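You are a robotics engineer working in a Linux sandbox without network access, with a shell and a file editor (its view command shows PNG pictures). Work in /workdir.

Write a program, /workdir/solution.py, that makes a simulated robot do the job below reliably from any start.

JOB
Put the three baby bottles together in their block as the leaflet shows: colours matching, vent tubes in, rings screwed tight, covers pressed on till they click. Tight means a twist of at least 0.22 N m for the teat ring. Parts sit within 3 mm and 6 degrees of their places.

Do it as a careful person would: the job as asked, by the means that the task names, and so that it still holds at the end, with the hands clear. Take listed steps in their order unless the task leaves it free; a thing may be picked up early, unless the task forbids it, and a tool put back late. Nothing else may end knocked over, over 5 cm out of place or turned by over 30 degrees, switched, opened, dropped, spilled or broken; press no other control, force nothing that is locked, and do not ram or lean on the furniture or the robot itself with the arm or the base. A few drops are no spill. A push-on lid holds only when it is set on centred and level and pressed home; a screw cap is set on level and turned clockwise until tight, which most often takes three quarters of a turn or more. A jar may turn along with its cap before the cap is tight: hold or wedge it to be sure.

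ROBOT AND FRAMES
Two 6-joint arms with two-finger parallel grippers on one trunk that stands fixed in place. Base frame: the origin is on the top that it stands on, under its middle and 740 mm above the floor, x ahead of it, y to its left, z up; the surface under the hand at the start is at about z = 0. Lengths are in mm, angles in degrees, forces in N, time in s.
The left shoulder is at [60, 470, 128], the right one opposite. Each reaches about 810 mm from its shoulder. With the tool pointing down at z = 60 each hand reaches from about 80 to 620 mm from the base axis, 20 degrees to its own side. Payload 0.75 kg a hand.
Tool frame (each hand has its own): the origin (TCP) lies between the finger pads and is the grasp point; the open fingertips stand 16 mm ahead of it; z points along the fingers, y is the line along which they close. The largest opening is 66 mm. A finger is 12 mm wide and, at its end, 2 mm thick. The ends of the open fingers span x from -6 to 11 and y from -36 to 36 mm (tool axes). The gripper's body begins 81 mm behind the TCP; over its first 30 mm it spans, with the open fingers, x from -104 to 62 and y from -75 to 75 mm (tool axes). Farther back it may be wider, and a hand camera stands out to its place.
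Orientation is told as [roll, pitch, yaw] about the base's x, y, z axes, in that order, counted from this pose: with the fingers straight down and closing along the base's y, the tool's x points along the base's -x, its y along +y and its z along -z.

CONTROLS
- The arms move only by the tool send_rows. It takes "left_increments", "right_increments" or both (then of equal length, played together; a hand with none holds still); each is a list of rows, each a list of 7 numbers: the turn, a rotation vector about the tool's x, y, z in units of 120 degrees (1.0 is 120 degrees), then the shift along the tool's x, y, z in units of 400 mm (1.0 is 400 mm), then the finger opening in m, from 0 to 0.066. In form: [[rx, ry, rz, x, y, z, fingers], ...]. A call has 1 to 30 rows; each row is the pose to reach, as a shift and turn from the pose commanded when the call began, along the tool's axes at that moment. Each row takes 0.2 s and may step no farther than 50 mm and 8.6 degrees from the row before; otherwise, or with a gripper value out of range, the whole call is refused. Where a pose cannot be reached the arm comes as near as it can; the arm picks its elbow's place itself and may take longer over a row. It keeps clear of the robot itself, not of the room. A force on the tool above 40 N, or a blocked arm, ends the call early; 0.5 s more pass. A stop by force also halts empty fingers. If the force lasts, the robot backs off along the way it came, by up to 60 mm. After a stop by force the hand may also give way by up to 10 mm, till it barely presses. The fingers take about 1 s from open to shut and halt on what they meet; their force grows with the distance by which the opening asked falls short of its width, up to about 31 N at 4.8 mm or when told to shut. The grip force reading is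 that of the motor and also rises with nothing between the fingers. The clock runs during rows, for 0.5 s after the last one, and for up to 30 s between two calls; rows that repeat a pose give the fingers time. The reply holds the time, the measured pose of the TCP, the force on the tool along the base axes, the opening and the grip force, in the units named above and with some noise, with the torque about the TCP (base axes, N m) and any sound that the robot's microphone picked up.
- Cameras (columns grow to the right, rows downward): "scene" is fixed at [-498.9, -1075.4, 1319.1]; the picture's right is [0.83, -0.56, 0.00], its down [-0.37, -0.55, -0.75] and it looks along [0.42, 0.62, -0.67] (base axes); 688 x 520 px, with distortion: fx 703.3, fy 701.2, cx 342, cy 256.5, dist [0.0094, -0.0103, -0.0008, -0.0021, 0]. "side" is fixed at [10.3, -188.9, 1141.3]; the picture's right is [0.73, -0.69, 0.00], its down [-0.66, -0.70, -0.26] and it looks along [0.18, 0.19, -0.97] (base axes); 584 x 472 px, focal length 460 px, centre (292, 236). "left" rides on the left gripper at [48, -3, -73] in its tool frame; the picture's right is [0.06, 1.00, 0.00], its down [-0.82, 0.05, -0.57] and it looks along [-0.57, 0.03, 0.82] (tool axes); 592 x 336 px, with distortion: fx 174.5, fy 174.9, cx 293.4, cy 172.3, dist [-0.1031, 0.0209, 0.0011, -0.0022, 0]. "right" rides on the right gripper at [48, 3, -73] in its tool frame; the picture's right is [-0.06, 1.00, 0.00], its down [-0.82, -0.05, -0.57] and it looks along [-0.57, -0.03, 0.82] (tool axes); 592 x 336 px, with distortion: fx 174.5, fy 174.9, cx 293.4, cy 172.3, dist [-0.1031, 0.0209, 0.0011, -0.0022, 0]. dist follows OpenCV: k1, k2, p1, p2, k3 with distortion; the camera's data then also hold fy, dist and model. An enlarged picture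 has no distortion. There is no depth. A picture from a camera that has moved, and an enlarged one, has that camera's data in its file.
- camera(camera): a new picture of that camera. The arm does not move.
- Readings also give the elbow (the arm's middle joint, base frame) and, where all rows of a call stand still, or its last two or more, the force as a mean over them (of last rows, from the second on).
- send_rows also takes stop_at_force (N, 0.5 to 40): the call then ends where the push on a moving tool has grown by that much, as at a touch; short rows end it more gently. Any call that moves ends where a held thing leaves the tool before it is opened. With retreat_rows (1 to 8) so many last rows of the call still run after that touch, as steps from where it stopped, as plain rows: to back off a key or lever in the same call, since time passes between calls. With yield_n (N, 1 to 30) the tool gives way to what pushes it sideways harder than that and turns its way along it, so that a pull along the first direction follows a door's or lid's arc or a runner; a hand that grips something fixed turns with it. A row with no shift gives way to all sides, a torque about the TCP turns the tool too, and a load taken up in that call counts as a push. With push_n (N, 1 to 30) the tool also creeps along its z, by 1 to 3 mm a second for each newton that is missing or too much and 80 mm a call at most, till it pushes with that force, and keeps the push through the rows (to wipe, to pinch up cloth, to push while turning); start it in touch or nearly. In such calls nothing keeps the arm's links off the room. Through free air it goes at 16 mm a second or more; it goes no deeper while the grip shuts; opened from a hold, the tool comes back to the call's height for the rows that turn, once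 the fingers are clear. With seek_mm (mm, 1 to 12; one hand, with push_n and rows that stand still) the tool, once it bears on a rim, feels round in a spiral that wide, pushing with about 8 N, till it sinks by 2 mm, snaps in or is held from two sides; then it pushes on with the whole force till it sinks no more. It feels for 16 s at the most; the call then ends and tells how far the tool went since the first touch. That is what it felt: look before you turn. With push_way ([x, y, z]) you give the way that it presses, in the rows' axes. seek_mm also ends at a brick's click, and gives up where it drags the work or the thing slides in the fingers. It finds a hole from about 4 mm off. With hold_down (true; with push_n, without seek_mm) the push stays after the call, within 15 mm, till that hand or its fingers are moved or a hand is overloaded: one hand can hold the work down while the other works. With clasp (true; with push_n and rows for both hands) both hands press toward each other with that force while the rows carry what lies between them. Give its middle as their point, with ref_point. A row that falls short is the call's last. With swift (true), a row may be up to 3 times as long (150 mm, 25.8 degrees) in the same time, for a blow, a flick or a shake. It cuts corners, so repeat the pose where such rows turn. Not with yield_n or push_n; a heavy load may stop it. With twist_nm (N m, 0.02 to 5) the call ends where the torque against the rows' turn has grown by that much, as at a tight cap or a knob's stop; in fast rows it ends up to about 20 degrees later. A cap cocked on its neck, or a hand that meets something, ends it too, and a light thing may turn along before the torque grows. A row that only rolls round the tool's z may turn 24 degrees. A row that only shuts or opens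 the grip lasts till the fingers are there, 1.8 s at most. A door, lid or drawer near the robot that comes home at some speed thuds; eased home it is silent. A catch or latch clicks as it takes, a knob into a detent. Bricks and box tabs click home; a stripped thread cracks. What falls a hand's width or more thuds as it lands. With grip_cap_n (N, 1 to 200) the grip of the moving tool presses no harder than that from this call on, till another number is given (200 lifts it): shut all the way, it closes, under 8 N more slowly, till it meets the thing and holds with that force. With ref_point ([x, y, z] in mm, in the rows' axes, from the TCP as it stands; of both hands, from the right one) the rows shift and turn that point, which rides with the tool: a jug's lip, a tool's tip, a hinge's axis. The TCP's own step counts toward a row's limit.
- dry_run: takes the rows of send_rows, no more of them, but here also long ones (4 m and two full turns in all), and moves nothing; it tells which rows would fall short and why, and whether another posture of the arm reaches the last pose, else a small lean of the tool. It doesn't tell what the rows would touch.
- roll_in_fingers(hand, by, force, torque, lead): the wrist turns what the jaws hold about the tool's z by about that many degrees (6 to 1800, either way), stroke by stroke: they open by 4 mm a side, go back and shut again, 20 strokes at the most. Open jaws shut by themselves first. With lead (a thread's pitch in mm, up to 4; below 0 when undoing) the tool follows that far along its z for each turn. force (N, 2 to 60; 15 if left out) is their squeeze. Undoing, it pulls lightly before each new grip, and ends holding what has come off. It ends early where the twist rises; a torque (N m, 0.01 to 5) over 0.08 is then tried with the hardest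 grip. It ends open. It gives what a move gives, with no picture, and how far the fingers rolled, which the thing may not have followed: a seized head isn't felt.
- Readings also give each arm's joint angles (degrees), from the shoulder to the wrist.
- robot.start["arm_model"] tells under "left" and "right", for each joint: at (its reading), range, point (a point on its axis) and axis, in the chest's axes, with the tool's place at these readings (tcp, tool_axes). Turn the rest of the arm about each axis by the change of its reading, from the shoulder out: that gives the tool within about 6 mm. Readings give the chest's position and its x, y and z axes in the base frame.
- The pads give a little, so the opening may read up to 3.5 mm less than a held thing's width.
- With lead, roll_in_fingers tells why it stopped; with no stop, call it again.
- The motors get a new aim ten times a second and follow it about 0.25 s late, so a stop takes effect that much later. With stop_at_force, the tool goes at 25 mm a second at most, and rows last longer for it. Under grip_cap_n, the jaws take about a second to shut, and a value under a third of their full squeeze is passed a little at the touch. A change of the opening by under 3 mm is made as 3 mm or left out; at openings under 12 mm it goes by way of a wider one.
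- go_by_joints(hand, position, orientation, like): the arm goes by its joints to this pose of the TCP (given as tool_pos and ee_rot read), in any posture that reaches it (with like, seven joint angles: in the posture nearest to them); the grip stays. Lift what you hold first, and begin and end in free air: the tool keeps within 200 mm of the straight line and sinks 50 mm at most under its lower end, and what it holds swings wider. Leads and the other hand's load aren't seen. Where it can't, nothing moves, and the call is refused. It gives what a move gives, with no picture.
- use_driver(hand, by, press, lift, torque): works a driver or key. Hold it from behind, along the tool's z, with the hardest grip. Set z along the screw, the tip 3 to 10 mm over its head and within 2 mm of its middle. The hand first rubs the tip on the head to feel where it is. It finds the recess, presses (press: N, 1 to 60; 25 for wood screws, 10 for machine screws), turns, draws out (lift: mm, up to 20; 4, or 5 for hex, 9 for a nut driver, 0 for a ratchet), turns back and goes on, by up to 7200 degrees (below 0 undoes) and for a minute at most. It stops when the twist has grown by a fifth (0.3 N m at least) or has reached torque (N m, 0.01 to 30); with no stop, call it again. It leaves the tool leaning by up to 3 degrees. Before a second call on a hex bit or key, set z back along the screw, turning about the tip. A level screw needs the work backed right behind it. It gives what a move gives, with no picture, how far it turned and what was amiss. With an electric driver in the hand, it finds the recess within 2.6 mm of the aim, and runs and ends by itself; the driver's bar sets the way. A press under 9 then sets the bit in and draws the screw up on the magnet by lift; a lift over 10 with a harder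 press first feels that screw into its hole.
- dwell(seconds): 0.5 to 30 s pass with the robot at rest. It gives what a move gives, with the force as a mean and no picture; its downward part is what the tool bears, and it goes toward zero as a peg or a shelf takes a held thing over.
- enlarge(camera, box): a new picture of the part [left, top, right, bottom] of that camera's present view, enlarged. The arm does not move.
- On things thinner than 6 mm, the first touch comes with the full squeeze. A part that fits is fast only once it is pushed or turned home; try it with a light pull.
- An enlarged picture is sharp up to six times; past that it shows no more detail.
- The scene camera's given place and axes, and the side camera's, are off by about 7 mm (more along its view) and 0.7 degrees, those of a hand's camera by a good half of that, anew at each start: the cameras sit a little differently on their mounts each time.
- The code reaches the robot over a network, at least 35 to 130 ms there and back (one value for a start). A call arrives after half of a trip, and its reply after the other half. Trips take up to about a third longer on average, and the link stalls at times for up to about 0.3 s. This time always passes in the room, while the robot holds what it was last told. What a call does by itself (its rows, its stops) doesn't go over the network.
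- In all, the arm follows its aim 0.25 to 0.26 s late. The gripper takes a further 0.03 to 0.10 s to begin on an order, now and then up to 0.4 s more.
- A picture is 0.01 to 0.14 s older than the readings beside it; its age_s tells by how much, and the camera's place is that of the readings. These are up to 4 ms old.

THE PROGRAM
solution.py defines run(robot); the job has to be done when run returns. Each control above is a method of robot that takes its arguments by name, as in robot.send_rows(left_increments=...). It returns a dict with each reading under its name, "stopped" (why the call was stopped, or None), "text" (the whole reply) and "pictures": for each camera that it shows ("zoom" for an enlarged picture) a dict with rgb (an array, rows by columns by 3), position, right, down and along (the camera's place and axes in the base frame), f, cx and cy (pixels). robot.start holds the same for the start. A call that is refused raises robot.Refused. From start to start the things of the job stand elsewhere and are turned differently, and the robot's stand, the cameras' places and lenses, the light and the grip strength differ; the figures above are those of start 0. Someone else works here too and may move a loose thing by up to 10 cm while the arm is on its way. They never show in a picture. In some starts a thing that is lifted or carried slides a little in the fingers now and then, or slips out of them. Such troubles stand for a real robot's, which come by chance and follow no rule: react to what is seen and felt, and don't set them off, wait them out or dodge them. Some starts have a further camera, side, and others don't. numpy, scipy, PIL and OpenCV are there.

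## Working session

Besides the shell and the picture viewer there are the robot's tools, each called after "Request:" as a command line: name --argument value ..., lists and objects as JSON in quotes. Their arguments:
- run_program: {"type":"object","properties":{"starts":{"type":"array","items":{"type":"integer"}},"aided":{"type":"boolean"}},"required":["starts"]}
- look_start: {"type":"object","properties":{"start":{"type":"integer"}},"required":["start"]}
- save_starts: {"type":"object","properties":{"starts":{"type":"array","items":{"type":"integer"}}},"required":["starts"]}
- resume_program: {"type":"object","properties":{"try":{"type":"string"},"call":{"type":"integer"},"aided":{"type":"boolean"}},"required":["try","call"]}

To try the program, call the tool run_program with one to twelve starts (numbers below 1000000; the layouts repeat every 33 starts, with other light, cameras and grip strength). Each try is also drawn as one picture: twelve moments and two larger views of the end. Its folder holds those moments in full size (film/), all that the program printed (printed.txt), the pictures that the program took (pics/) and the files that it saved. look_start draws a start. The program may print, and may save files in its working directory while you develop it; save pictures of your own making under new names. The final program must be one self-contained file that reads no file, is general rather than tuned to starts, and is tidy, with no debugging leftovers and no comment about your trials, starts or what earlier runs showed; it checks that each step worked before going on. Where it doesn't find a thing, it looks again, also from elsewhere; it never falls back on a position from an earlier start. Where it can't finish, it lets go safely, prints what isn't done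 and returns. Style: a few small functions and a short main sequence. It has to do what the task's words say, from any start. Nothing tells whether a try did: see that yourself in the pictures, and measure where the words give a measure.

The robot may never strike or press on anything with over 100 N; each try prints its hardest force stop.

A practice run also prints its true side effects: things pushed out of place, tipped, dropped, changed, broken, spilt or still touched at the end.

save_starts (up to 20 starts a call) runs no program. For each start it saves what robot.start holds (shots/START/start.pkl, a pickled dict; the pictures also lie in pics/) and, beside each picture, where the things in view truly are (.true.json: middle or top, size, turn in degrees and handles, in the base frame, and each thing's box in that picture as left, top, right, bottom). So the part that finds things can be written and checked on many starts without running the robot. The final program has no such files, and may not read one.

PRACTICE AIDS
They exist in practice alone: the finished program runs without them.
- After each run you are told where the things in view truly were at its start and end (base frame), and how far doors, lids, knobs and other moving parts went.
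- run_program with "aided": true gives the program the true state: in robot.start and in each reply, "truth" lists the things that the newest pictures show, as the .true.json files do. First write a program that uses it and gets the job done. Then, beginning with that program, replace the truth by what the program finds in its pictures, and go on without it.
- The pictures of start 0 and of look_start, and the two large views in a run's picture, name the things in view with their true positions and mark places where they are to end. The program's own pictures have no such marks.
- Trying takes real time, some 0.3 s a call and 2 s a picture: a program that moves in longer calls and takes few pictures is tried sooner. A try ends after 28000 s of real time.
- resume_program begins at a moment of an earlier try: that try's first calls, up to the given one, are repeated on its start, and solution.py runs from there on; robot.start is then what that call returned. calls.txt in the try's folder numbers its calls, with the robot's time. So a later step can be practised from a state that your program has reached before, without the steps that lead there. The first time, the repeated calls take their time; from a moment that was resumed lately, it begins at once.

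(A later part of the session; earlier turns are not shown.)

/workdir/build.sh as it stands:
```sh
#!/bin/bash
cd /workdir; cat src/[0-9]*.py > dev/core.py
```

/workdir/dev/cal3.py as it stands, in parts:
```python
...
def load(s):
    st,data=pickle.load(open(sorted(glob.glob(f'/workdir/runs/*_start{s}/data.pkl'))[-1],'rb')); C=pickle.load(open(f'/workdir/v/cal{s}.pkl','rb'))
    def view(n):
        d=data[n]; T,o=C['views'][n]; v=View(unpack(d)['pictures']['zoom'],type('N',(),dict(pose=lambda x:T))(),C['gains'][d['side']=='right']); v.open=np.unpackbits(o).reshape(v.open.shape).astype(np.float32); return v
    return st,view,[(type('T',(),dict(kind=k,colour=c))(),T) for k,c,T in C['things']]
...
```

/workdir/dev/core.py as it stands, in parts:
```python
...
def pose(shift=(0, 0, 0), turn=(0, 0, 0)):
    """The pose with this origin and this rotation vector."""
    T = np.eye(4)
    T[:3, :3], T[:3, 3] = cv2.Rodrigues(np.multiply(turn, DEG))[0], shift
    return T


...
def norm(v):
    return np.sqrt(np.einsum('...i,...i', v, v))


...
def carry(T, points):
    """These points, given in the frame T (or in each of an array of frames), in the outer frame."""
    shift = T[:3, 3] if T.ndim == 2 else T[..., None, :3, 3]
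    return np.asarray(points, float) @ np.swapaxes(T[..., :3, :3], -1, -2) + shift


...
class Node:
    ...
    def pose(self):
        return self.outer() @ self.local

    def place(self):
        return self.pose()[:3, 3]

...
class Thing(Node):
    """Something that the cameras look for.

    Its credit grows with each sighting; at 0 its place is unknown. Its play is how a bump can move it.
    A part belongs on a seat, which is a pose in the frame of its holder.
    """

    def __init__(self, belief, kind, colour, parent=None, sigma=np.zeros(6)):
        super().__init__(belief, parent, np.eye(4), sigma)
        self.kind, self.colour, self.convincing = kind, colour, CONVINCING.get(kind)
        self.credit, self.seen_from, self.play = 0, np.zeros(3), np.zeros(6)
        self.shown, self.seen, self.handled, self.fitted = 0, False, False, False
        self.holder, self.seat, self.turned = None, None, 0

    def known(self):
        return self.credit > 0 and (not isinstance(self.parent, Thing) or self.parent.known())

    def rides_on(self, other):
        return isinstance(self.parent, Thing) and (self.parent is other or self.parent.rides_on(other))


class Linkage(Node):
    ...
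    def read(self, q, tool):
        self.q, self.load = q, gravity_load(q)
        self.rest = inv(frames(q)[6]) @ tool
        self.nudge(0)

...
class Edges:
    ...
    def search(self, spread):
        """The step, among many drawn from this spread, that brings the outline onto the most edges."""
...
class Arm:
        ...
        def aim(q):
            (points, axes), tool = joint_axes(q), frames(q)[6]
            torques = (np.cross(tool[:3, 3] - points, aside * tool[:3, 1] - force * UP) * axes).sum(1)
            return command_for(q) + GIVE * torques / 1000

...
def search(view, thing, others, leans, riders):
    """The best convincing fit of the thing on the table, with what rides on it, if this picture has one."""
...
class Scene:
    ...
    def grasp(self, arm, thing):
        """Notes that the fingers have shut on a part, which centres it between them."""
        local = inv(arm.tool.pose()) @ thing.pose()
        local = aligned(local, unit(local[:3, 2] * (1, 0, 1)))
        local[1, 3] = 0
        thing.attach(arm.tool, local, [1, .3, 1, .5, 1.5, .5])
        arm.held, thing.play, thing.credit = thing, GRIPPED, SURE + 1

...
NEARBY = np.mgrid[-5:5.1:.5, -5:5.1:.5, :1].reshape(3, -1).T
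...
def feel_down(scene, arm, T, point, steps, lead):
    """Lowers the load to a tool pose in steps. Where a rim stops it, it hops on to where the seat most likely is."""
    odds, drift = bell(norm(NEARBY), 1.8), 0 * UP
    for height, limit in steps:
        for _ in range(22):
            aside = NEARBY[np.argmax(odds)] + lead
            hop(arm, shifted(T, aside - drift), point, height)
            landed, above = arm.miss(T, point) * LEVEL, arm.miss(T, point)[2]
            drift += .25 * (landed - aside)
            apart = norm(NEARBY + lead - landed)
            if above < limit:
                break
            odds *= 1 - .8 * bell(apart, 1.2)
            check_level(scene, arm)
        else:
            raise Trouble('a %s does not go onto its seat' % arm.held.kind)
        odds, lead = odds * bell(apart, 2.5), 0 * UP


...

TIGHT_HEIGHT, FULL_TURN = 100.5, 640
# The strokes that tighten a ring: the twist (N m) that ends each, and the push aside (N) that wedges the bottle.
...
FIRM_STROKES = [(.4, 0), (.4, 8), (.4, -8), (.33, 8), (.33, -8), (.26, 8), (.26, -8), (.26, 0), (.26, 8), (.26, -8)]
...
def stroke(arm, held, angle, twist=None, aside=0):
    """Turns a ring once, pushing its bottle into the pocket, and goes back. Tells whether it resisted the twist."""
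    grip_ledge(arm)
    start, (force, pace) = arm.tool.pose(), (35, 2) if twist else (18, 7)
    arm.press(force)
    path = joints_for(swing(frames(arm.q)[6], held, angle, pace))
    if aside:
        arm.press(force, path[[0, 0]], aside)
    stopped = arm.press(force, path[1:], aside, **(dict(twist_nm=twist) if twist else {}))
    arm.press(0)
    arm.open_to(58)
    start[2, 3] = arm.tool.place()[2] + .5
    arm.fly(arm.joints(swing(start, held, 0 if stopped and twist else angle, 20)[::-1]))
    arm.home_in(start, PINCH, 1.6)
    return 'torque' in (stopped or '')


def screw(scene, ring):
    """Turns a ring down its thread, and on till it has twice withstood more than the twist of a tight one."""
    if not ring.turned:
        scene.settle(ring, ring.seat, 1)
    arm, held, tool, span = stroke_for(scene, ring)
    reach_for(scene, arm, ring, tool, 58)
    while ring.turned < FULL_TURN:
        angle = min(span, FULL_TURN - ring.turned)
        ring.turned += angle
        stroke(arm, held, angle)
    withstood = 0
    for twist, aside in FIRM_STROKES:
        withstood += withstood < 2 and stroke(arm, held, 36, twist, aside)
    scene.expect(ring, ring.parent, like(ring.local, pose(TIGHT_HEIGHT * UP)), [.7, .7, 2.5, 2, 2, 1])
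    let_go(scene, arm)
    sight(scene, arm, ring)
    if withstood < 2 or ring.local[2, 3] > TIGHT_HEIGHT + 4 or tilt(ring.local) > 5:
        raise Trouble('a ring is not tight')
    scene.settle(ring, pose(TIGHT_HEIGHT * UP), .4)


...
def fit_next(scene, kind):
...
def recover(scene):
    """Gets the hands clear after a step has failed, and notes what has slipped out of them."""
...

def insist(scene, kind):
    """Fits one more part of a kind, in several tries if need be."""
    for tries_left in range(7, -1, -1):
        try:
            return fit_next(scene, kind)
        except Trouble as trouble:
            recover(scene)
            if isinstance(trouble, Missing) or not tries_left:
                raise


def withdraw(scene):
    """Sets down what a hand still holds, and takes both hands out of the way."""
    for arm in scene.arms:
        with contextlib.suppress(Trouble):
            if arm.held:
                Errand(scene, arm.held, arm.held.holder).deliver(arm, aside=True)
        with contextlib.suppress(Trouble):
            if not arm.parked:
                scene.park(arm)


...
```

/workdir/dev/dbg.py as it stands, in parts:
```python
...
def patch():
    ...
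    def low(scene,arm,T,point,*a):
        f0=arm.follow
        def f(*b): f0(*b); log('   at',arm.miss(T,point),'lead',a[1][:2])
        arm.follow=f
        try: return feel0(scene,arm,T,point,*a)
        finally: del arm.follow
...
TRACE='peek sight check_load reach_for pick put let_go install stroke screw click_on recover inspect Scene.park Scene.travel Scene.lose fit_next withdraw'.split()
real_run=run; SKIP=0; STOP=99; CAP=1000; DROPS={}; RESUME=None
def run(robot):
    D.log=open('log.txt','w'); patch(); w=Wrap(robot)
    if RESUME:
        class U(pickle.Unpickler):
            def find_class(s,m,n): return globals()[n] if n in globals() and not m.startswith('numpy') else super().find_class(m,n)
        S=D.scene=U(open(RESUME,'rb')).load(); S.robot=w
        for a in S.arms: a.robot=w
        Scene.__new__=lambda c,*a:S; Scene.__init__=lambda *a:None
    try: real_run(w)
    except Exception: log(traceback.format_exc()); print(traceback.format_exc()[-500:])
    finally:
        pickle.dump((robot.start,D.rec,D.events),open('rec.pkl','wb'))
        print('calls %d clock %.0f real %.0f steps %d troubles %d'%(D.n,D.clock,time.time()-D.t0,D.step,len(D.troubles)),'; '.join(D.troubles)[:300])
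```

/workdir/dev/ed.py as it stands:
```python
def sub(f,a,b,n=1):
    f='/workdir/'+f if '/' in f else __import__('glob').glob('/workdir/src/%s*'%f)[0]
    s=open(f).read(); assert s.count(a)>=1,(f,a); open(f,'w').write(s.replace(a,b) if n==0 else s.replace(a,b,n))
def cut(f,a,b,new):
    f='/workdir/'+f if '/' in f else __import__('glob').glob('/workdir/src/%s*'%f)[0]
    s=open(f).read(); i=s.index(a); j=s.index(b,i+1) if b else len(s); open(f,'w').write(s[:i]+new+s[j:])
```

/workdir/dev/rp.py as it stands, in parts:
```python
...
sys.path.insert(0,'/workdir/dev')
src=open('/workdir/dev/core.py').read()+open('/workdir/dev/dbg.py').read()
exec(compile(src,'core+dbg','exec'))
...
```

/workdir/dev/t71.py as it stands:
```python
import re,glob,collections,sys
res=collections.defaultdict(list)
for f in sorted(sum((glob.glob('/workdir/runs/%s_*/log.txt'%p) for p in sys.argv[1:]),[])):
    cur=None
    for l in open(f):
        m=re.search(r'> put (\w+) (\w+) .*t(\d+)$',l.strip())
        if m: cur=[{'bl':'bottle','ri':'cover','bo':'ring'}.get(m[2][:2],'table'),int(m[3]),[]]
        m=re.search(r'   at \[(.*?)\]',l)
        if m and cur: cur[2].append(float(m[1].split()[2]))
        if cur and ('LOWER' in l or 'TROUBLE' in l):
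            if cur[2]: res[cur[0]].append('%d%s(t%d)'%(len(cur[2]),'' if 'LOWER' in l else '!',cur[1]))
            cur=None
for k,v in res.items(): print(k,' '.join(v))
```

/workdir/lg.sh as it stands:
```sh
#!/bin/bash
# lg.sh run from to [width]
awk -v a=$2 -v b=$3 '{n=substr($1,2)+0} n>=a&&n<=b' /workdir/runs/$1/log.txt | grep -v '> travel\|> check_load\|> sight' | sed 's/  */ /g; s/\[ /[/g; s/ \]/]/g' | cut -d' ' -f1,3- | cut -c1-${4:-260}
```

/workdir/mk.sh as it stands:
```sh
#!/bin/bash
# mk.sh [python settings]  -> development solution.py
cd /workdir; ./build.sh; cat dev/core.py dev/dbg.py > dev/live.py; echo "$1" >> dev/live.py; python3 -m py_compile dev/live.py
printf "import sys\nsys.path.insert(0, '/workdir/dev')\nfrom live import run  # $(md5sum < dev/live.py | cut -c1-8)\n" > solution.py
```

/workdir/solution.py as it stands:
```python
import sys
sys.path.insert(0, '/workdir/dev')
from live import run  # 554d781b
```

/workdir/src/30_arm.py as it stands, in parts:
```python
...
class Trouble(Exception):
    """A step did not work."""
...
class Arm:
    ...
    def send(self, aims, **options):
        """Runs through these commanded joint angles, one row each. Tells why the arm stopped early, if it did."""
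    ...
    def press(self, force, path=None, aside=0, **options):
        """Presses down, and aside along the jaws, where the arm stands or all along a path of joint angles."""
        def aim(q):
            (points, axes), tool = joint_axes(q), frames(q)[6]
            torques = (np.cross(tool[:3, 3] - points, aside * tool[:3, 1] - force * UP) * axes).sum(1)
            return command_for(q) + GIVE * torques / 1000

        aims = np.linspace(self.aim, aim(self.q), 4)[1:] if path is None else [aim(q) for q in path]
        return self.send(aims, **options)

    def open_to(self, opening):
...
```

```bash
cd /workdir/dev; python3 - <<'E'
from ed import *
sub('30','''        aims = np.linspace(self.aim, aim(self.q), 4)[1:] if path is None else [aim(q) for q in path]
        return self.send(aims, **options)
''','''        aims = [aim(q) for q in ([self.q] if path is None else path)]
        return self.send([*np.linspace(self.aim, aims[0], 4)[1:], *aims[1:]], **options)
''')
sub('60','''    start, (force, pace) = arm.tool.pose(), (35, 2) if twist else (18, 7)''','''    start, (force, pace) = arm.tool.pose(), (34, 2) if twist else (18, 7)''')
sub('60','''        arm.press(force, path[[0, 0]], aside)
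    stopped = arm.press(force, path[1:], aside,''','''        arm.press(force, path[:1], aside)
    stopped = arm.press(force, path, aside,''')
sub('60','''    withstood = 0
    for twist, aside in FIRM_STROKES:''','''    for _ in range(10):
        if stroke(arm, held, min(span, 50), SEATED_TWIST):
            break
    withstood = 0
    for twist, aside in FIRM_STROKES:''')
sub('60','TIGHT_HEIGHT, FULL_TURN = 100.5, 640','TIGHT_HEIGHT, FULL_TURN, SEATED_TWIST = 100.5, 640, .2')
sub('60','''        for _ in range(22):
            aside = NEARBY''','''        for _ in range(arm.held.patience):
            aside = NEARBY''')
sub('60','''        else:
            raise Trouble('a %s does not go onto its seat' % arm.held.kind)''','''        else:
            arm.held.patience += 4
            raise Trouble('a %s does not go onto its seat' % arm.held.kind)''')
sub('10','''    A part belongs on a seat, which is a pose in the frame of its holder.
''','''    A part belongs on a seat, which is a pose in the frame of its holder. Its patience is how often
    the hand feels for that seat before it looks anew.
''')
sub('10','self.holder, self.seat, self.turned = None, None, 0','self.holder, self.seat, self.patience, self.turned = None, None, 11, 0')
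cut('70','def insist(scene, kind):','def withdraw(scene):','')
sub('70','def run(robot):','''def insist(scene, kind):
    """Fits one more part of a kind, in several tries if need be, and now and then with a fresh grasp."""
    for tries_left in range(11, -1, -1):
        try:
            return fit_next(scene, kind)
        except Trouble as trouble:
            recover(scene)
            if isinstance(trouble, Missing) or not tries_left:
                raise
            if tries_left % 4 == 0:
                withdraw(scene)


def run(robot):''')
E
cd ..; python3 - <<'E'
s=open('/workdir/dev/dbg.py').read()
s=s.replace("""        f0=arm.follow
""","""        f0=arm.follow
        m=__import__('re').search(r'start(\\d+)',os.getcwd()); fails=FAILS.get(int(m[1]) if m else -1,{})
        if fails.get(arm.held.kind,0)>0 and arm.held.holder and norm(carry(T,point)-arm.held.holder.pose()[:3,:3]@arm.held.seat[:3,3]-arm.held.holder.place())<90: fails[arm.held.kind]-=1; raise Trouble('forced failure')
""").replace("DROPS={}; RESUME","DROPS={}; FAILS={}; RESUME")
open('/workdir/dev/dbg.py','w').write(s)
E
./mk.sh "CAP=1300; FAILS={55:dict(ring=4,cover=4),56:dict(bottle=4,tube=4)}"; python3 dev/lint.py
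```

```text
long route 26
unused def run
long scan 26
long follow 27
unused local read_marks votes
unused local read_marks votes
unused name votes 1196
unused name votes 1201
undefined set()
long lines [] lines 1738
```

Request:
run_program --starts '[55,56,84]' --aided true

```text
start 55: the program ran to its end; ended at 1467 s after 681 calls; force stops 0; side effects: none; picture: runs/045_start55/film.png
truly, at the start (base frame, mm): bottle block middle [195.0, -74.0, 15.0], turned 80.0 degrees; vented bottle middle [310.0, 184.0, 56.0], turned 140.0 degrees; vent tube middle [485.0, 347.0, 43.0], turned 33.0 degrees; vented bottle middle [92.0, 303.0, 56.0], turned -122.0 degrees; vent tube middle [204.0, 235.0, 43.0], turned -99.0 degrees; vented bottle middle [330.0, -42.0, 56.0], turned 37.0 degrees; vent tube middle [482.0, 296.0, 12.0], turned 20.0 degrees; teat ring middle [360.0, -294.0, 27.0], turned -165.0 degrees; teat cover middle [434.0, -189.0, 25.0], turned 89.0 degrees; teat ring middle [368.0, -459.0, 27.0], turned -45.0 degrees; teat cover middle [295.0, -549.0, 25.0], turned 93.0 degrees; teat ring middle [243.0, -389.0, 27.0], turned -155.0 degrees; teat cover middle [480.0, -375.0, 25.0], turned 0.0 degrees; tube stand middle [405.0, 230.0, 42.0], turned -90.0 degrees; bottle leaflet middle [613.0, -76.0, 133.0], turned -95.0 degrees
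truly, at the end (base frame, mm): bottle block middle [196.0, -74.0, 15.0], turned 80.0 degrees; vented bottle middle [180.0, -167.0, 64.0], turned -24.0 degrees; vent tube middle [212.0, 19.0, 92.0], turned 172.0 degrees; vented bottle middle [195.0, -74.0, 64.0], turned 67.0 degrees; vent tube middle [195.0, -74.0, 92.0], turned 57.0 degrees; vented bottle middle [212.0, 19.0, 64.0], turned -93.0 degrees; vent tube middle [179.0, -166.0, 92.0], turned -5.0 degrees; teat ring middle [180.0, -167.0, 135.0], turned -86.0 degrees; teat cover middle [212.0, 19.0, 145.0], turned 129.0 degrees; teat ring middle [195.0, -74.0, 135.0], turned 14.0 degrees; teat cover middle [180.0, -167.0, 145.0], turned 175.0 degrees; teat ring middle [212.0, 19.0, 135.0], turned -67.0 degrees; teat cover middle [195.0, -74.0, 145.0], turned 57.0 degrees; tube stand middle [405.0, 230.0, 42.0], turned -90.0 degrees
calls 681 clock 1467 real 2704 steps 12 troubles 8 #224 forced failure; #233 forced failure; #242 forced failure; #253 forced failure; #542 forced failure; #551 forced failure; #560 forced failure; #569 forced failure

start 56: the program ran to its end; ended at 1645 s after 747 calls; force stops 0; side effects: none; picture: runs/045_start56/film.png
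truly, at the start (base frame, mm): bottle block middle [264.0, -22.0, 15.0], turned -21.0 degrees; vented bottle middle [317.0, 403.0, 56.0], turned -174.0 degrees; vent tube middle [434.0, 421.0, 43.0], turned -123.0 degrees; vented bottle middle [225.0, 185.0, 56.0], turned 72.0 degrees; vent tube middle [473.0, 268.0, 43.0], turned 118.0 degrees; vented bottle middle [290.0, 292.0, 56.0], turned 12.0 degrees; vent tube middle [192.0, 283.0, 43.0], turned 59.0 degrees; teat ring middle [107.0, -268.0, 27.0], turned -108.0 degrees; teat cover middle [266.0, -213.0, 25.0], turned -134.0 degrees; teat ring middle [386.0, -333.0, 27.0], turned -162.0 degrees; teat cover middle [379.0, -214.0, 25.0], turned -169.0 degrees; teat ring middle [220.0, -394.0, 27.0], turned 86.0 degrees; teat cover middle [514.0, -292.0, 25.0], turned 84.0 degrees; tube stand middle [405.0, 280.0, 42.0], turned -90.0 degrees; bottle leaflet middle [607.0, 3.0, 133.0], turned -100.0 degrees
truly, at the end (base frame, mm): bottle block middle [264.0, -21.0, 15.0], turned -21.0 degrees; vented bottle middle [175.0, 13.0, 64.0], turned -77.0 degrees; vent tube middle [265.0, -21.0, 92.0], turned -39.0 degrees; vented bottle middle [265.0, -22.0, 64.0], turned -160.0 degrees; vent tube middle [175.0, 12.0, 92.0], turned 65.0 degrees; vented bottle middle [352.0, -55.0, 64.0], turned -164.0 degrees; vent tube middle [352.0, -56.0, 92.0], turned -91.0 degrees; teat ring middle [175.0, 13.0, 135.0], turned -106.0 degrees; teat cover middle [265.0, -22.0, 145.0], turned -120.0 degrees; teat ring middle [265.0, -22.0, 135.0], turned -177.0 degrees; teat cover middle [352.0, -55.0, 145.0], turned -148.0 degrees; teat ring middle [352.0, -55.0, 135.0], turned 135.0 degrees; teat cover middle [175.0,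 13.0, 145.0], turned 167.0 degrees; tube stand middle [405.0, 280.0, 42.0], turned -90.0 degrees
calls 747 clock 1645 real 3125 steps 12 troubles 9 #66 forced failure; #75 forced failure; #84 forced failure; #93 forced failure; #189 forced failure; #200 forced failure; #209 forced failure; #219 forced failure; #444 a ring does not go onto its seat

start 84: the program ran to its end; ended at 1451 s after 616 calls; force stops 0; side effects: none; picture: runs/045_start84/film.png
truly, at the start (base frame, mm): bottle block middle [270.0, 120.0, 15.0], turned -90.0 degrees; vented bottle middle [243.0, 596.0, 56.0], turned 150.0 degrees; vent tube middle [309.0, 469.0, 43.0], turned 119.0 degrees; vented bottle middle [118.0, 144.0, 56.0], turned -98.0 degrees; vent tube middle [410.0, 160.0, 43.0], turned -20.0 degrees; vented bottle middle [405.0, 242.0, 56.0], turned 40.0 degrees; vent tube middle [192.0, 347.0, 12.0], turned -87.0 degrees; teat ring middle [341.0, -107.0, 27.0], turned 117.0 degrees; teat cover middle [481.0, -201.0, 25.0], turned -8.0 degrees; teat ring middle [307.0, -253.0, 27.0], turned -40.0 degrees; teat cover middle [371.0, 56.0, 25.0], turned -159.0 degrees; teat ring middle [217.0, -298.0, 27.0], turned -139.0 degrees; teat cover middle [541.0, -314.0, 25.0], turned -146.0 degrees; bottle leaflet middle [585.0, 162.0, 133.0], turned -84.0 degrees; tube stand middle [405.0, 430.0, 42.0], turned -90.0 degrees
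truly, at the end (base frame, mm): bottle block middle [271.0, 120.0, 15.0], turned -90.0 degrees; vented bottle middle [271.0, 214.0, 64.0], turned -132.0 degrees; vent tube middle [271.0, 121.0, 92.0], turned -93.0 degrees; vented bottle middle [271.0, 121.0, 64.0], turned 123.0 degrees; vent tube middle [270.0, 25.0, 92.0], turned 45.0 degrees; vented bottle middle [271.0, 25.0, 64.0], turned 88.0 degrees; vent tube middle [271.0, 214.0, 92.0], turned -101.0 degrees; teat ring middle [271.0, 214.0, 135.0], turned 102.0 degrees; teat cover middle [271.0, 25.0, 145.0], turned 27.0 degrees; teat ring middle [271.0, 121.0, 135.0], turned -119.0 degrees; teat cover middle [271.0, 214.0, 145.0], turned -169.0 degrees; teat ring middle [271.0, 25.0, 135.0], turned 129.0 degrees; teat cover middle [271.0, 121.0, 145.0], turned -132.0 degrees; tube stand middle [405.0, 430.0, 42.0], turned -90.0 degrees
calls 616 clock 1451 real 2837 steps 12 troubles 1 #166 the left arm stopped: stopped in row 8 (left hand): the held thing left the tool; the commanded pose is now the measured one
```

```bash
cd /workdir; cp dev/core.py keep/v3.py; cat > dev/t72.py <<'E'
import pickle,sys,re,numpy as np
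for run in sys.argv[1:]:
    s,rec,ev=pickle.load(open('/workdir/runs/%s/rec.pkl'%run,'rb')); out=[]; last=0
    def near(r,p,nm): return min([u for u in r.get('truth') or [] if u['name']==nm],key=lambda u:np.hypot(*(np.array(u['centre'])-p)[:2]),default=dict(yaw=np.nan,tilt=0))
    yaws=lambda r,p:np.array([near(r,p,'teat ring')['yaw'],near(r,p,'vented bottle')['yaw']])
    for i,(nm,k,r) in enumerate(rec):
        if 'twist_nm' in k:
            side='left' if 'left_increments' in k else 'right'; p=np.array(r[side+'_tool_pos']); b=rec[i-1][2]
            d=(yaws(r,p)-yaws(b,p)+180)%360-180
            out.append('%s%.2f %s Tz%.2f>%.2f Fz%.0f +%.0f/%.0f t%d'%('\n  #%d '%(i+1) if i-last>25 else '',k['twist_nm'],'STOP' if 'torque' in (r['stopped'] or '') else 'force' if r['stopped'] else 'free',b[side+'_torque'][2],r[side+'_torque'][2],b[side+'_wrist_force'][2],d[1]-d[0],-d[1],near(r,p,'vented bottle')['tilt'])); last=i
    print(run,' | '.join(out))
E
python3 dev/t72.py 045_start55 045_start56 045_start84; python3 dev/t71.py 045; ./lg.sh 045_start84 155 185 220 | head -50
```

```text
045_start55 
  #317 0.20 STOP Tz0.05>-0.13 Fz27 +2/19 t0 | 0.40 STOP Tz0.01>-0.12 Fz28 +2/8 t0 | 0.40 STOP Tz-0.01>-0.11 Fz26 +1/6 t0 | 
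  #399 0.20 STOP Tz-0.03>-0.07 Fz27 +1/1 t0 | 0.40 free Tz-0.07>0.42 Fz30 +3/30 t0 | 0.40 free Tz-0.02>0.43 Fz31 +4/30 t0 | 0.40 STOP Tz-0.08>-0.07 Fz34 +1/5 t1 | 0.33 free Tz0.15>0.49 Fz31 +1/32 t0 | 0.33 STOP Tz-0.10>-0.13 Fz35 +0/3 t1 | 
  #497 0.20 STOP Tz-0.10>-0.10 Fz26 +2/1 t0 | 0.40 free Tz-0.16>0.39 Fz32 +3/32 t0 | 0.40 STOP Tz-0.01>-0.14 Fz30 +1/3 t1 | 0.40 STOP Tz-0.33>-0.11 Fz32 +1/9 t2
045_start56 
  #360 0.20 free Tz-0.11>0.38 Fz32 +3/42 t0 | 0.20 STOP Tz0.03>-0.10 Fz29 +1/45 t0 | 0.40 free Tz0.03>0.38 Fz29 +1/26 t0 | 0.40 STOP Tz0.03>-0.10 Fz30 +2/7 t2 | 0.40 free Tz-0.03>0.53 Fz33 +2/31 t1 | 0.33 STOP Tz0.09>-0.09 Fz29 +0/3 t2 | 
  #500 0.20 STOP Tz0.05>-0.10 Fz29 +5/3 t0 | 0.40 free Tz0.02>0.42 Fz28 +4/31 t1 | 0.40 STOP Tz0.03>-0.10 Fz31 +0/6 t2 | 0.40 free Tz-0.11>0.46 Fz34 +2/25 t1 | 0.33 STOP Tz0.11>-0.10 Fz28 +0/13 t2 | 
  #592 0.20 free Tz-0.03>0.32 Fz30 +2/47 t0 | 0.20 STOP Tz-0.01>-0.10 Fz30 +0/1 t0 | 0.40 free Tz-0.14>0.38 Fz34 +1/30 t1 | 0.40 STOP Tz0.00>-0.08 Fz30 +4/3 t1 | 0.40 free Tz-0.10>0.46 Fz32 +2/31 t1 | 0.33 STOP Tz0.12>-0.03 Fz26 +0/6 t2
045_start84 
  #256 0.20 free Tz-0.09>0.40 Fz26 +2/46 t0 | 0.20 free Tz-0.04>0.44 Fz26 +5/43 t0 | 0.20 free Tz-0.02>0.42 Fz26 +1/48 t0 | 0.20 STOP Tz-0.07>-0.09 Fz24 +0/3 t0 | 0.40 free Tz-0.08>0.40 Fz28 +1/27 t1 | 0.40 free Tz-0.12>0.35 Fz23 +1/34 t2 | 0.40 free Tz0.04>0.06 Fz23 +0/1 t1 | 0.33 STOP Tz-0.11>-0.13 Fz33 +0/3 t2 | 0.33 STOP Tz0.01>-0.11 Fz24 +1/4 t12 | 
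  #394 0.20 STOP Tz-0.03>-0.08 Fz24 +1/8 t0 | 0.40 free Tz0.02>0.32 Fz28 +0/34 t0 | 0.40 free Tz0.14>0.57 Fz29 +6/26 t0 | 0.40 STOP Tz-0.17>-0.10 Fz33 +2/17 t1 | 0.33 STOP Tz0.08>-0.09 Fz33 +1/5 t0 | 
  #487 0.20 STOP Tz-0.06>-0.19 Fz30 +1/1 t0 | 0.40 free Tz-0.10>0.39 Fz27 +2/32 t0 | 0.40 STOP Tz0.05>-0.11 Fz29 +4/6 t1 | 0.40 STOP Tz-0.06>-0.14 Fz30 +1/14 t1
bottle 5(t0) 8(t11) 10(t32) 3(t1) 4(t11) 3(t21) 3(t0) 3(t1) 3(t1)
ring 3(t0) 4(t1) 4(t1) 3(t0) 12!(t0) 4(t2) 4(t0) 4(t11) 3(t20) 4(t30)
cover 2(t1) 2(t1) 2(t1) 2(t1) 3(t1) 2(t1) 2(t2) 2(t11) 2(t29)
#155 . l10 p[270.7 20.6 144.5] F[3 -3 0] Tz-0.02 gap12.7 
#155 home [0.8 -1.8 0.3] -> [1.8 -0.5 -0.9]
#155 LOWER tube0 [] True
#155 > let_go left bottleG
#156 . l1 p[270.4 20.8 144.6] F[1 -2 0] Tz-0.03 gap28.8 
#157 . l12 p[268.3 21.4 207.5] F[-5 12 -7] Tz0.04 gap28.8 
#158 look l bottleG 0.95 v0.5 s1.7 [-95.4 -1.8 8.] ax[-0. -0.] e[2 0 0] t0/0; tube0 0.97 v1.0 s0.6 [-1.3 -0.5 42.6] ax[1.4 -0.] e[0 2 0] t2/0
#158 === step 5 tube real 477
#158 > fit_next tube
#158 > install tube2 bottleP
#158 > pick left tube2 [235.1 356.6 30.6]t38 [0. 0. 55.]
#158 > reach_for left tube2 [235.1 356.6 30.6]t38 27
#159 . l30 p[272.3 359.1 76.9] F[8 0 -2] Tz-0.15 gap28.8 
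#160 . l3 p[273.1 359.5 76.9] F[-3 1 -1] Tz0.07 gap28.8 
#161 look l 
#162 . l11 p[252. 353.9 47.2] F[1 -2 -2] Tz0.11 gap28.8 
#163 look l 
#164 . l11 p[238.5 353.6 29.4] F[2 0 -2] Tz-0.07 gap28.8 
#164 home [14.4 0.9 17.2] -> [0.7 0.6 -0.6]
#165 . l1 p[238.5 353.2 29.3] F[2 -1 0] Tz-0.03 gap12.5 {'grip_cap_n': 18} 
#166 . l12 p[237. 353.3 84.5] F[1 -1 -1] Tz0.04 gap0.0 stopped in row 8 (left hand): the held thing left the tool; the commanded pose is now the measured one
#166 !! TROUBLE the left arm stopped: stopped in row 8 (left hand): the held thing left the tool; the commanded pose is now the measured one
#166 > recover 
#166 > lose tube2
#167 . l3 p[237. 353.3 84.5] F[0 0 0] Tz0.07 gap0.0 
#167 > let_go left
#168 . l1 p[236.9 353.3 84.5] F[-1 1 0] Tz0.01 gap16.1 
#169 . l12 p[272.6 358.9 131.] F[2 -1 0] Tz0.13 gap16.1 
#169 > fit_next tube
#169 > inspect [217.2 353.3 0.] 45 270
#170 . l30 p[167.8 339. 265.1] F[3 -2 5] Tz-0.12 gap16.1 
#171 . l12 p[160.5 343.5 270.4] F[0 2 -2] Tz-0.02 gap16.1 
#172 look l tube2(c0>1) 0.87 v1.0 s1.4 [107.9 322.8 6.5] e[-3 1 3] t79/78
#173 look l tube2 0.88 v1.0 s0.5 [108. 322.5 6.3] e[-3 1 3] t78/78
#174 look l tube2 0.88 v0.9 s0.3 [108. 322.5 6.6] e[-3 1 4] t77/78
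#174 > inspect [176. 304.7 0.] -45 270
#175 . l30 p[188.2 360.2 271.3] F[-2 1 -5] Tz0.00 gap16.1 
#176 . l2 p[188. 360.3 273.] F[1 0 2] Tz-0.05 gap16.1 
#177 look l 
#178 look l 
#179 look l 
#179 > install tube2 bottleP
#179 > pick left tube2 [194.1 302.1 31.4]t20 [0. 0. 55.]
#179 > reach_for left tube2 [194.1 302.1 31.4]t20 27
#180 . l27 p[216.6 303.1 87.4] F[-3 2 1] Tz0.02 gap26.9 
#181 look l 
#182 . l11 p[204.5 301. 50.4] F[3 -1 -2] Tz-0.12 gap26.9 
#183 look l 
#184 . l10 p[195.3 299.9 29.3] F[0 1 -2] Tz-0.08 gap26.9 
#184 home [8. 2.6 20.] -> [-1.3 1.6 -1.1]
```

```bash
cd /workdir; ./build.sh; python3 dev/lint.py; diff dev/core.py keep/v3.py && echo same; wc -l dev/core.py
```

```text
long route 26
unused def run
long scan 26
long follow 27
unused local read_marks votes
unused local read_marks votes
unused name votes 1196
unused name votes 1201
undefined set()
long lines [] lines 1738
same
1738 dev/core.py
```

```bash
cd /workdir; cat src/60_skills*
```

```text
# ---------------------------------------------------------------- picking and placing

class Hold:
    """A way to hold a part: the fingertips' height on it, its width there, the opening before and the squeeze."""

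    def __init__(self, tips, width, opening, squeeze, leans=range(-60, 61, 10)):
        self.width, self.opening, self.squeeze = width, opening, squeeze
        self.grips = np.array([grip(tips, lean) for lean in leans])


ACROSS, UPSIDE_DOWN = (-110, -90, -70, 70, 90, 110), (-150, -135, -120, 120, 135, 150)
HOLDS = dict(bottle=[Hold(96, 37, 58, 200, range(-30, 61, 10))],
             tube=[Hold(77.5, 14, 27, 18)] + [Hold(z, 7.6, 24, 18, ACROSS) for z in (12, 30, 48)],
             ring=[Hold(4, 49.5, 66, 200)], cover=[Hold(14, 48, 66, 16), Hold(18, 48, 66, 16, UPSIDE_DOWN)])
# How a part goes onto its seat: the seat's height in the holder, the height on the part of what has to line up,
# the heights over the seat at which the hand pauses to look, and the steps down: each with the height that
# is aimed at and the height above which a rim has stopped the part.
SEATS = dict(bottle=(8, 0, (50, 28), [(18.5, 20.5), (13.5, 15.3), (-1.5, 5)]),
             tube=(41.5, 70.5, (90, 2.2), []),
             ring=(105.5, 0, (45, 15), [(5.7, 7.6), (1.2, 3.3), (-1.5, 3.3)]),
             cover=(11, 0, (60, 14), [(2, 5), (-1, 5)]))
ON_TABLE = (50, 9), [(-2, np.inf)]
NEARBY = np.mgrid[-5:5.1:.5, -5:5.1:.5, :1].reshape(3, -1).T
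PEEKS = np.vstack([0 * UP] + [circle(radius, z, 8) for radius in (35, 60) for z in (0, 25)])


def sight(scene, arm, thing):
    """Looks at a thing that the hand works on, and makes sure that it shows."""
    scene.look(arm)
    if not thing.seen:
        scene.doubt(thing)
        raise Trouble('a %s is not where it was' % thing.kind)


def check_load(scene, arm):
    """Makes sure that the held part is still there, and sees how it sits in the fingers."""
    if arm.gap < 3:
        raise Trouble('a %s has slipped' % arm.held.kind)
    scene.shake(arm.held, .3)
    return scene.look(arm)


def near(arm, T):
    off = step_between(arm.tool.pose(), T)
    return norm(off[:3]) < 7 and norm(off[3:]) < 2.5


def reach_for(scene, arm, thing, tool, opening):
    """Brings the open fingers round a thing, to a tool pose that keeps to it as its estimate improves."""
    before = thing.pose()
    target = lambda back: like(before, thing.pose()) @ inv(before) @ tool @ pose(-back * UP)
    arm.opening = opening
    scene.go(arm, target(HOVER))
    sight(scene, arm, thing)
    if not near(arm, target(HOVER)):
        arm.glide(target(HOVER))
        sight(scene, arm, thing)
    others = scene.obstacles(thing)
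    if clearance(arm, arm.joints(np.array([target(back) for back in (30, 12, 0)])), others, opening)[0].min() < 0:
        raise Trouble('a %s is hemmed in' % thing.kind)
    arm.glide(target(22))
    sight(scene, arm, thing)
    arm.home_in(target(0), PINCH, 2.2)


def pick(scene, arm, thing, hold, tool, lift):
    reach_for(scene, arm, thing, tool, hold.opening)
    thing.handled = True
    arm.shut(hold.squeeze)
    if not hold.width - 4.5 < arm.gap < hold.width + 2.5:
        scene.shake(thing, 2)
        scene.doubt(thing)
        raise Trouble('the fingers missed a %s' % thing.kind)
    scene.grasp(arm, thing)
    arm.heard = ''
    arm.glide(shifted(arm.tool.pose(), lift))
    check_load(scene, arm)


def peek(scene, arm, view, holder, spot):
    """Looks at a spot on the holder, from a little aside if the load hides it in this view."""
    load, now = arm.held, arm.tool.pose()
    rims = circle(27, 0, 16) + spot - PEEKS[:, None]
    shown = [sample(view.open, view.project(rim)) * ~blocks_view(load.kind, load.pose(), rim, view.eye) for rim in rims]
    q = arm.joints(shifted(now, [PEEKS / 2, PEEKS]))
    room = clearance(arm, q, scene.obstacles(), arm.gap, load)[0].min(0)
    best = np.argmin(strain(q[1]) + crowding(room) + norm(PEEKS) / 40 - 10 * np.mean(shown, 1))
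    if best:
        arm.glide(shifted(now, PEEKS[best]))
    for thing in scene.things:
        if holder in (thing, thing.parent) and thing.kind != 'bottle':
            scene.shake(thing, 6 if thing.kind == 'tube' else 1.5)
    check_load(scene, arm)
    if scene.block.shown > .18 and not (holder.seen or scene.block.seen):
        sight(scene, arm, scene.block)


def hop(arm, T, point, height):
    """Lifts the load a little, and lowers it slowly to this height over a tool pose."""
    levels = np.r_[np.arange(arm.miss(T, point)[2] + 1.9, height, -2.5), height]
    path = [shifted(arm.tool.pose(), 1.9 * UP)] * 2 + [shifted(T, z * UP) for z in (levels[0], *levels)]
    arm.follow(arm.joints(np.array(path)), True)


def feel_down(scene, arm, T, point, steps, lead):
    """Lowers the load to a tool pose in steps. Where a rim stops it, it hops on to where the seat most likely is."""
    odds, drift = bell(norm(NEARBY), 1.8), 0 * UP
    for height, limit in steps:
        for _ in range(arm.held.patience):
            aside = NEARBY[np.argmax(odds)] + lead
            hop(arm, shifted(T, aside - drift), point, height)
            landed, above = arm.miss(T, point) * LEVEL, arm.miss(T, point)[2]
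            drift += .25 * (landed - aside)
            apart = norm(NEARBY + lead - landed)
            if above < limit:
                break
            odds *= 1 - .8 * bell(apart, 1.2)
            check_level(scene, arm)
        else:
            arm.held.patience += 4
            raise Trouble('a %s does not go onto its seat' % arm.held.kind)
        odds, lead = odds * bell(apart, 2.5), 0 * UP


def check_level(scene, arm):
    check_load(scene, arm)
    if tilt(arm.held.pose()) > 5.5:
        raise Trouble('a %s has tipped in the fingers' % arm.held.kind)


def flange_lead(scene, holder):
    """The shift that centres a ring over the flange of a tube that lies askew on the neck of this bottle."""
    offsets = [(carry(tube.pose(), 70.5 * UP) - carry(holder.pose(), 112 * UP)) * LEVEL
               for tube in scene.parts('tube') if holder and tube.parent is holder]
    return sum((offset * ramp(norm(offset), 0, 2.5) for offset in offsets), 0 * UP)


def put(scene, arm, holder, seat, tool):
    """Sets the held part down on a seat in the holder's frame, or on the table, and lets go."""
    thing = arm.held
    mate, (high, low), steps = SEATS[thing.kind][1:] if holder else (MIDDLE[thing.kind], *ON_TABLE)
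    goal = lambda: holder.pose() @ seat if holder else seat
    target = lambda height: shifted(like(thing.pose(), goal()) @ inv(thing.local), height * UP)
    point = lambda: carry(thing.local, mate * UP)
    scene.go(arm, shifted(tool, high * UP))
    view = check_load(scene, arm)
    if holder:
        peek(scene, arm, view, holder, carry(goal(), mate * UP))
    if tilt(inv(tool) @ target(0)) > 14:
        raise Trouble('a %s has turned in the fingers' % thing.kind)
    if not near(arm, target(high)):
        arm.glide(target(high))
    arm.glide(target(low))
    check_load(scene, arm)
    arm.home_in(target(low), point(), 1.5 if steps else 1.1)
    feel_down(scene, arm, target(0), point(), steps, flange_lead(scene, holder))
    if holder and steps:
        check_level(scene, arm)
    let_go(scene, arm, holder)
    sight(scene, arm, thing)


def let_go(scene, arm, holder=None):
    """Opens the fingers and draws them back."""
    if arm.held:
        scene.release(arm, holder)
    arm.open_to(min(arm.gap + 16, OPEN))
    arm.glide(arm.tool.pose() @ pose(-HOVER * UP))


class Errand:
    """Taking one part to a seat: in one grasp, or else with a stop on the table."""
    STOPOVER = 9

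    def __init__(self, scene, thing, holder):
        self.scene, self.thing, self.holder = scene, thing, holder
        x = scene.pocket(thing.colour) if holder is scene.block else 0
        self.seat, self.holds = pose((x, 0, SEATS[thing.kind][0])), HOLDS[thing.kind]
        self.goal, self.obstacles = holder.pose() @ self.seat, scene.obstacles(thing)
        self.rise = SEATS[thing.kind][2][0] * UP
        self.lift = self.rise if thing.parent else way_out(thing.kind, thing.pose(), self.obstacles)

    def costs(self, T, lift):
        """The cost of meeting the part at T, for each arm and grip."""
        return np.array([np.concatenate([visits(arm, T, hold.grips, lift, hold.opening, self.obstacles)[0].min(1)
                                         for hold in self.holds]) for arm in self.scene.arms])

    def first(self):
        return self.costs(self.thing.pose(), self.lift)

    def last(self):
        return self.costs(self.goal, self.rise)

    def on_table(self, lean):
        """Poses of the part at this tilt on free spots of the table."""
        rests = spin(2, np.arange(0, 360, 60 if lean else 360)) @ resting(self.thing.kind, lean)
        return [shifted(rest, spot) for spot in free_spots(self.obstacles, 6 if lean else 12) for rest in rests]

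    def stopovers(self):
        """Poses on the table: each with the costs of meeting the part there and of taking it on from there."""
        lying = self.thing.kind == 'tube' or tilt(self.thing.pose()) > 140
        poses = self.on_table(RESTS[self.thing.kind][1] if lying else 0)
        there = [self.costs(T, ON_TABLE[0][0] * UP) for T in poses]
        return [(T, costs, (costs + self.last).min() + self.STOPOVER) for T, costs in zip(poses, there)]

    def fetch(self):
        """Picks the part up with the arm and grasp that make the whole errand easiest, and returns that arm."""
        total = self.first + self.last
        if total.min() > self.first.min() + self.last.min() + self.STOPOVER:
            total = np.min([total] + [self.first + costs + rest for _, costs, rest in self.stopovers], 0)
        if not np.isfinite(total.min()):
            self.scene.doubt(self.thing)
            raise Trouble('a %s cannot be grasped' % self.thing.kind)
        side, index = np.unravel_index(np.argmin(total), total.shape)
        arm, (hold, chosen) = self.scene.arms[side], [(hold, g) for hold in self.holds for g in hold.grips][index]
        costs, tools = visits(arm, self.thing.pose(), chosen[None], self.lift, hold.opening, self.obstacles)
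        self.thing.holder, self.thing.seat = self.holder, self.seat
        pick(self.scene, arm, self.thing, hold, tools[0, np.argmin(costs)], self.lift)
        return arm

    def deliver(self, arm, aside=False):
        """Puts the held part on its seat if this grasp allows it, else aside on the table."""
        def option(holder, seat, T, lift, rest):
            costs, tools = visits(arm, T, inv(self.thing.local)[None], lift, arm.gap + 16, self.obstacles)
            costs = costs[0] + (np.nan_to_num(arm.joints(tools[0])[:, 5] - arm.q[5]) / 200) ** 2
            return costs.min() + rest, holder, seat, tools[0, np.argmin(costs)]

        options = [option(self.holder, self.seat, self.goal, self.rise, np.inf if aside else 0)]
        if options[0][0] > 2 * self.STOPOVER:
            options += [option(None, T, T, ON_TABLE[0][0] * UP, min(rest, 99)) for T, _, rest in self.stopovers]
        for lean in (60, 40, 20, 0):
            if not np.isfinite([option[0] for option in options]).any():
                options += [option(None, T, T, ON_TABLE[0][0] * UP, 0) for T in self.on_table(lean)]
        cost, *where = min(options, key=lambda option: option[0])
        if not np.isfinite(cost):
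            raise Trouble('there is nowhere to put a %s' % self.thing.kind)
        put(self.scene, arm, *where)

    def done(self):
        """Whether the part sits squarely on its seat."""
        thing, mate = self.thing, SEATS[self.thing.kind][1] * UP
        if thing.parent is not self.holder or thing.turned:
            return thing.parent is self.holder
        off = inv(self.seat) @ thing.local
        if (carry(off, mate) - mate)[2] > (6.5 if thing.kind == 'ring' else 4.5) or tilt(off) > 5:
            return False
        if thing.kind in ('bottle', 'tube'):
            self.scene.settle(thing, self.seat, .6 if thing.kind == 'bottle' else 20)
        return norm((thing.local - self.seat)[:2, 3]) < (3.2 if thing.kind == 'tube' else 4)


def install(scene, thing, holder):
    """Takes a part to its seat on the holder."""
    for _ in range(4):
        errand = Errand(scene, thing, holder)
        if errand.done():
            return
        errand.deliver(next((arm for arm in scene.arms if arm.held is thing), None) or errand.fetch())
    raise Trouble('a %s does not sit right' % thing.kind)


# ---------------------------------------------------------------- screwing and pressing

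TIGHT_HEIGHT, FULL_TURN, SEATED_TWIST = 100.5, 640, .2
# The strokes that tighten a ring: the twist (N m) that ends each, and the push aside (N) that wedges the bottle.
# The twist starts well above the 0.22 N m of a tight ring, and comes down as long as the bottle turns along.
FIRM_STROKES = [(.4, 0), (.4, 8), (.4, -8), (.33, 8), (.33, -8), (.26, 8), (.26, -8), (.26, 0), (.26, 8), (.26, -8)]


def stroke_for(scene, ring):
    """The arm, grip, first tool pose and angle of the longest clockwise stroke on a ring."""
    options = []
    for arm, lean in itertools.product(scene.arms, (0, -8, 8, -16, 16, -26, 26)):
        held = grip(14.5, lean, (.5, 0, 13))
        costs, tools = (a[0, ::-1] for a in visits(arm, aligned(ring.pose(), UP), held[None], 0 * UP, 58,
                                                   scene.obstacles(ring)))
        q = arm.joints(tools)
        onward = (costs < 30) & np.roll(costs < 30, -1) & (np.abs(np.roll(q, -1, 0) - q).max(1) < 30)
        steps = [np.argmin(np.r_[np.roll(onward, -i), False]) for i in range(len(q))]
        first = np.argmax(steps)
        if steps[first] >= 4:
            merit = min(steps[first], 20) - abs(lean) - np.median(np.roll(costs, -first)[:steps[first]])
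            options.append((merit - arm.parked, arm, held, tools[first], 10 * steps[first]))
    if not options:
        raise Trouble('a ring is out of reach')
    return max(options, key=lambda option: option[0])[1:]


def swing(T, held, angle, pace):
    """Tool poses that turn clockwise from T about the axis of what the tool grips."""
    return T @ inv(held) @ spin(2, -np.linspace(0, angle, int(angle / pace) + 2)) @ held


def grip_ledge(arm):
    """Shuts the fingers on the narrow upper part of a ring, so that their tips stand just over its wide part."""
    for _ in range(5):
        arm.shut(200)
        if 39 < arm.gap < 45.5:
            return
        T = shifted(arm.tool.pose(), (3.5 if arm.gap > 42 else -3.5) * UP)
        arm.open_to(58)
        arm.glide(T)
    raise Trouble('the fingers missed a ring')


def stroke(arm, held, angle, twist=None, aside=0):
    """Turns a ring once, pushing its bottle into the pocket, and goes back. Tells whether it resisted the twist."""
    grip_ledge(arm)
    start, (force, pace) = arm.tool.pose(), (34, 2) if twist else (18, 7)
    arm.press(force)
    path = joints_for(swing(frames(arm.q)[6], held, angle, pace))
    if aside:
        arm.press(force, path[:1], aside)
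    stopped = arm.press(force, path, aside, **(dict(twist_nm=twist) if twist else {}))
    arm.press(0)
    arm.open_to(58)
    start[2, 3] = arm.tool.place()[2] + .5
    arm.fly(arm.joints(swing(start, held, 0 if stopped and twist else angle, 20)[::-1]))
    arm.home_in(start, PINCH, 1.6)
    return 'torque' in (stopped or '')


def screw(scene, ring):
    """Turns a ring down its thread, and on till it has twice withstood more than the twist of a tight one."""
    if not ring.turned:
        scene.settle(ring, ring.seat, 1)
    arm, held, tool, span = stroke_for(scene, ring)
    reach_for(scene, arm, ring, tool, 58)
    while ring.turned < FULL_TURN:
        angle = min(span, FULL_TURN - ring.turned)
        ring.turned += angle
        stroke(arm, held, angle)
    for _ in range(10):
        if stroke(arm, held, min(span, 50), SEATED_TWIST):
            break
    withstood = 0
    for twist, aside in FIRM_STROKES:
        withstood += withstood < 2 and stroke(arm, held, 36, twist, aside)
    scene.expect(ring, ring.parent, like(ring.local, pose(TIGHT_HEIGHT * UP)), [.7, .7, 2.5, 2, 2, 1])
    let_go(scene, arm)
    sight(scene, arm, ring)
    if withstood < 2 or ring.local[2, 3] > TIGHT_HEIGHT + 4 or tilt(ring.local) > 5:
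        raise Trouble('a ring is not tight')
    scene.settle(ring, pose(TIGHT_HEIGHT * UP), .4)


def click_on(scene, cover):
    """Presses on a cover with the shut fingertips, harder and harder, till it clicks."""
    grips = np.array([grip(53, lean, (3.2, 0, FINGERTIP)) for lean in range(-30, 31, 10)])
    options = [(*visits(arm, cover.pose(), grips, 0 * UP, 0, scene.obstacles(cover)), arm) for arm in scene.arms]
    costs, tools, arm = min(options, key=lambda option: option[0].min() + 2 * option[2].parked)
    clicked = lambda: any('snap' in each.heard for each in scene.arms)
    reach_for(scene, arm, cover, tools[np.unravel_index(np.argmin(costs), costs.shape)], 0)
    arm.follow(arm.line(shifted(arm.tool.pose(), -10 * UP), 2.5), True)
    for force in (16, 25, 34):
        if not clicked():
            arm.press(force)
    arm.press(0)
    let_go(scene, arm)
    scene.shake(cover, 1)
    sight(scene, arm, cover)
    if not clicked():
        raise Trouble('a cover does not click on')
    scene.settle(cover, cover.seat, .4)
```

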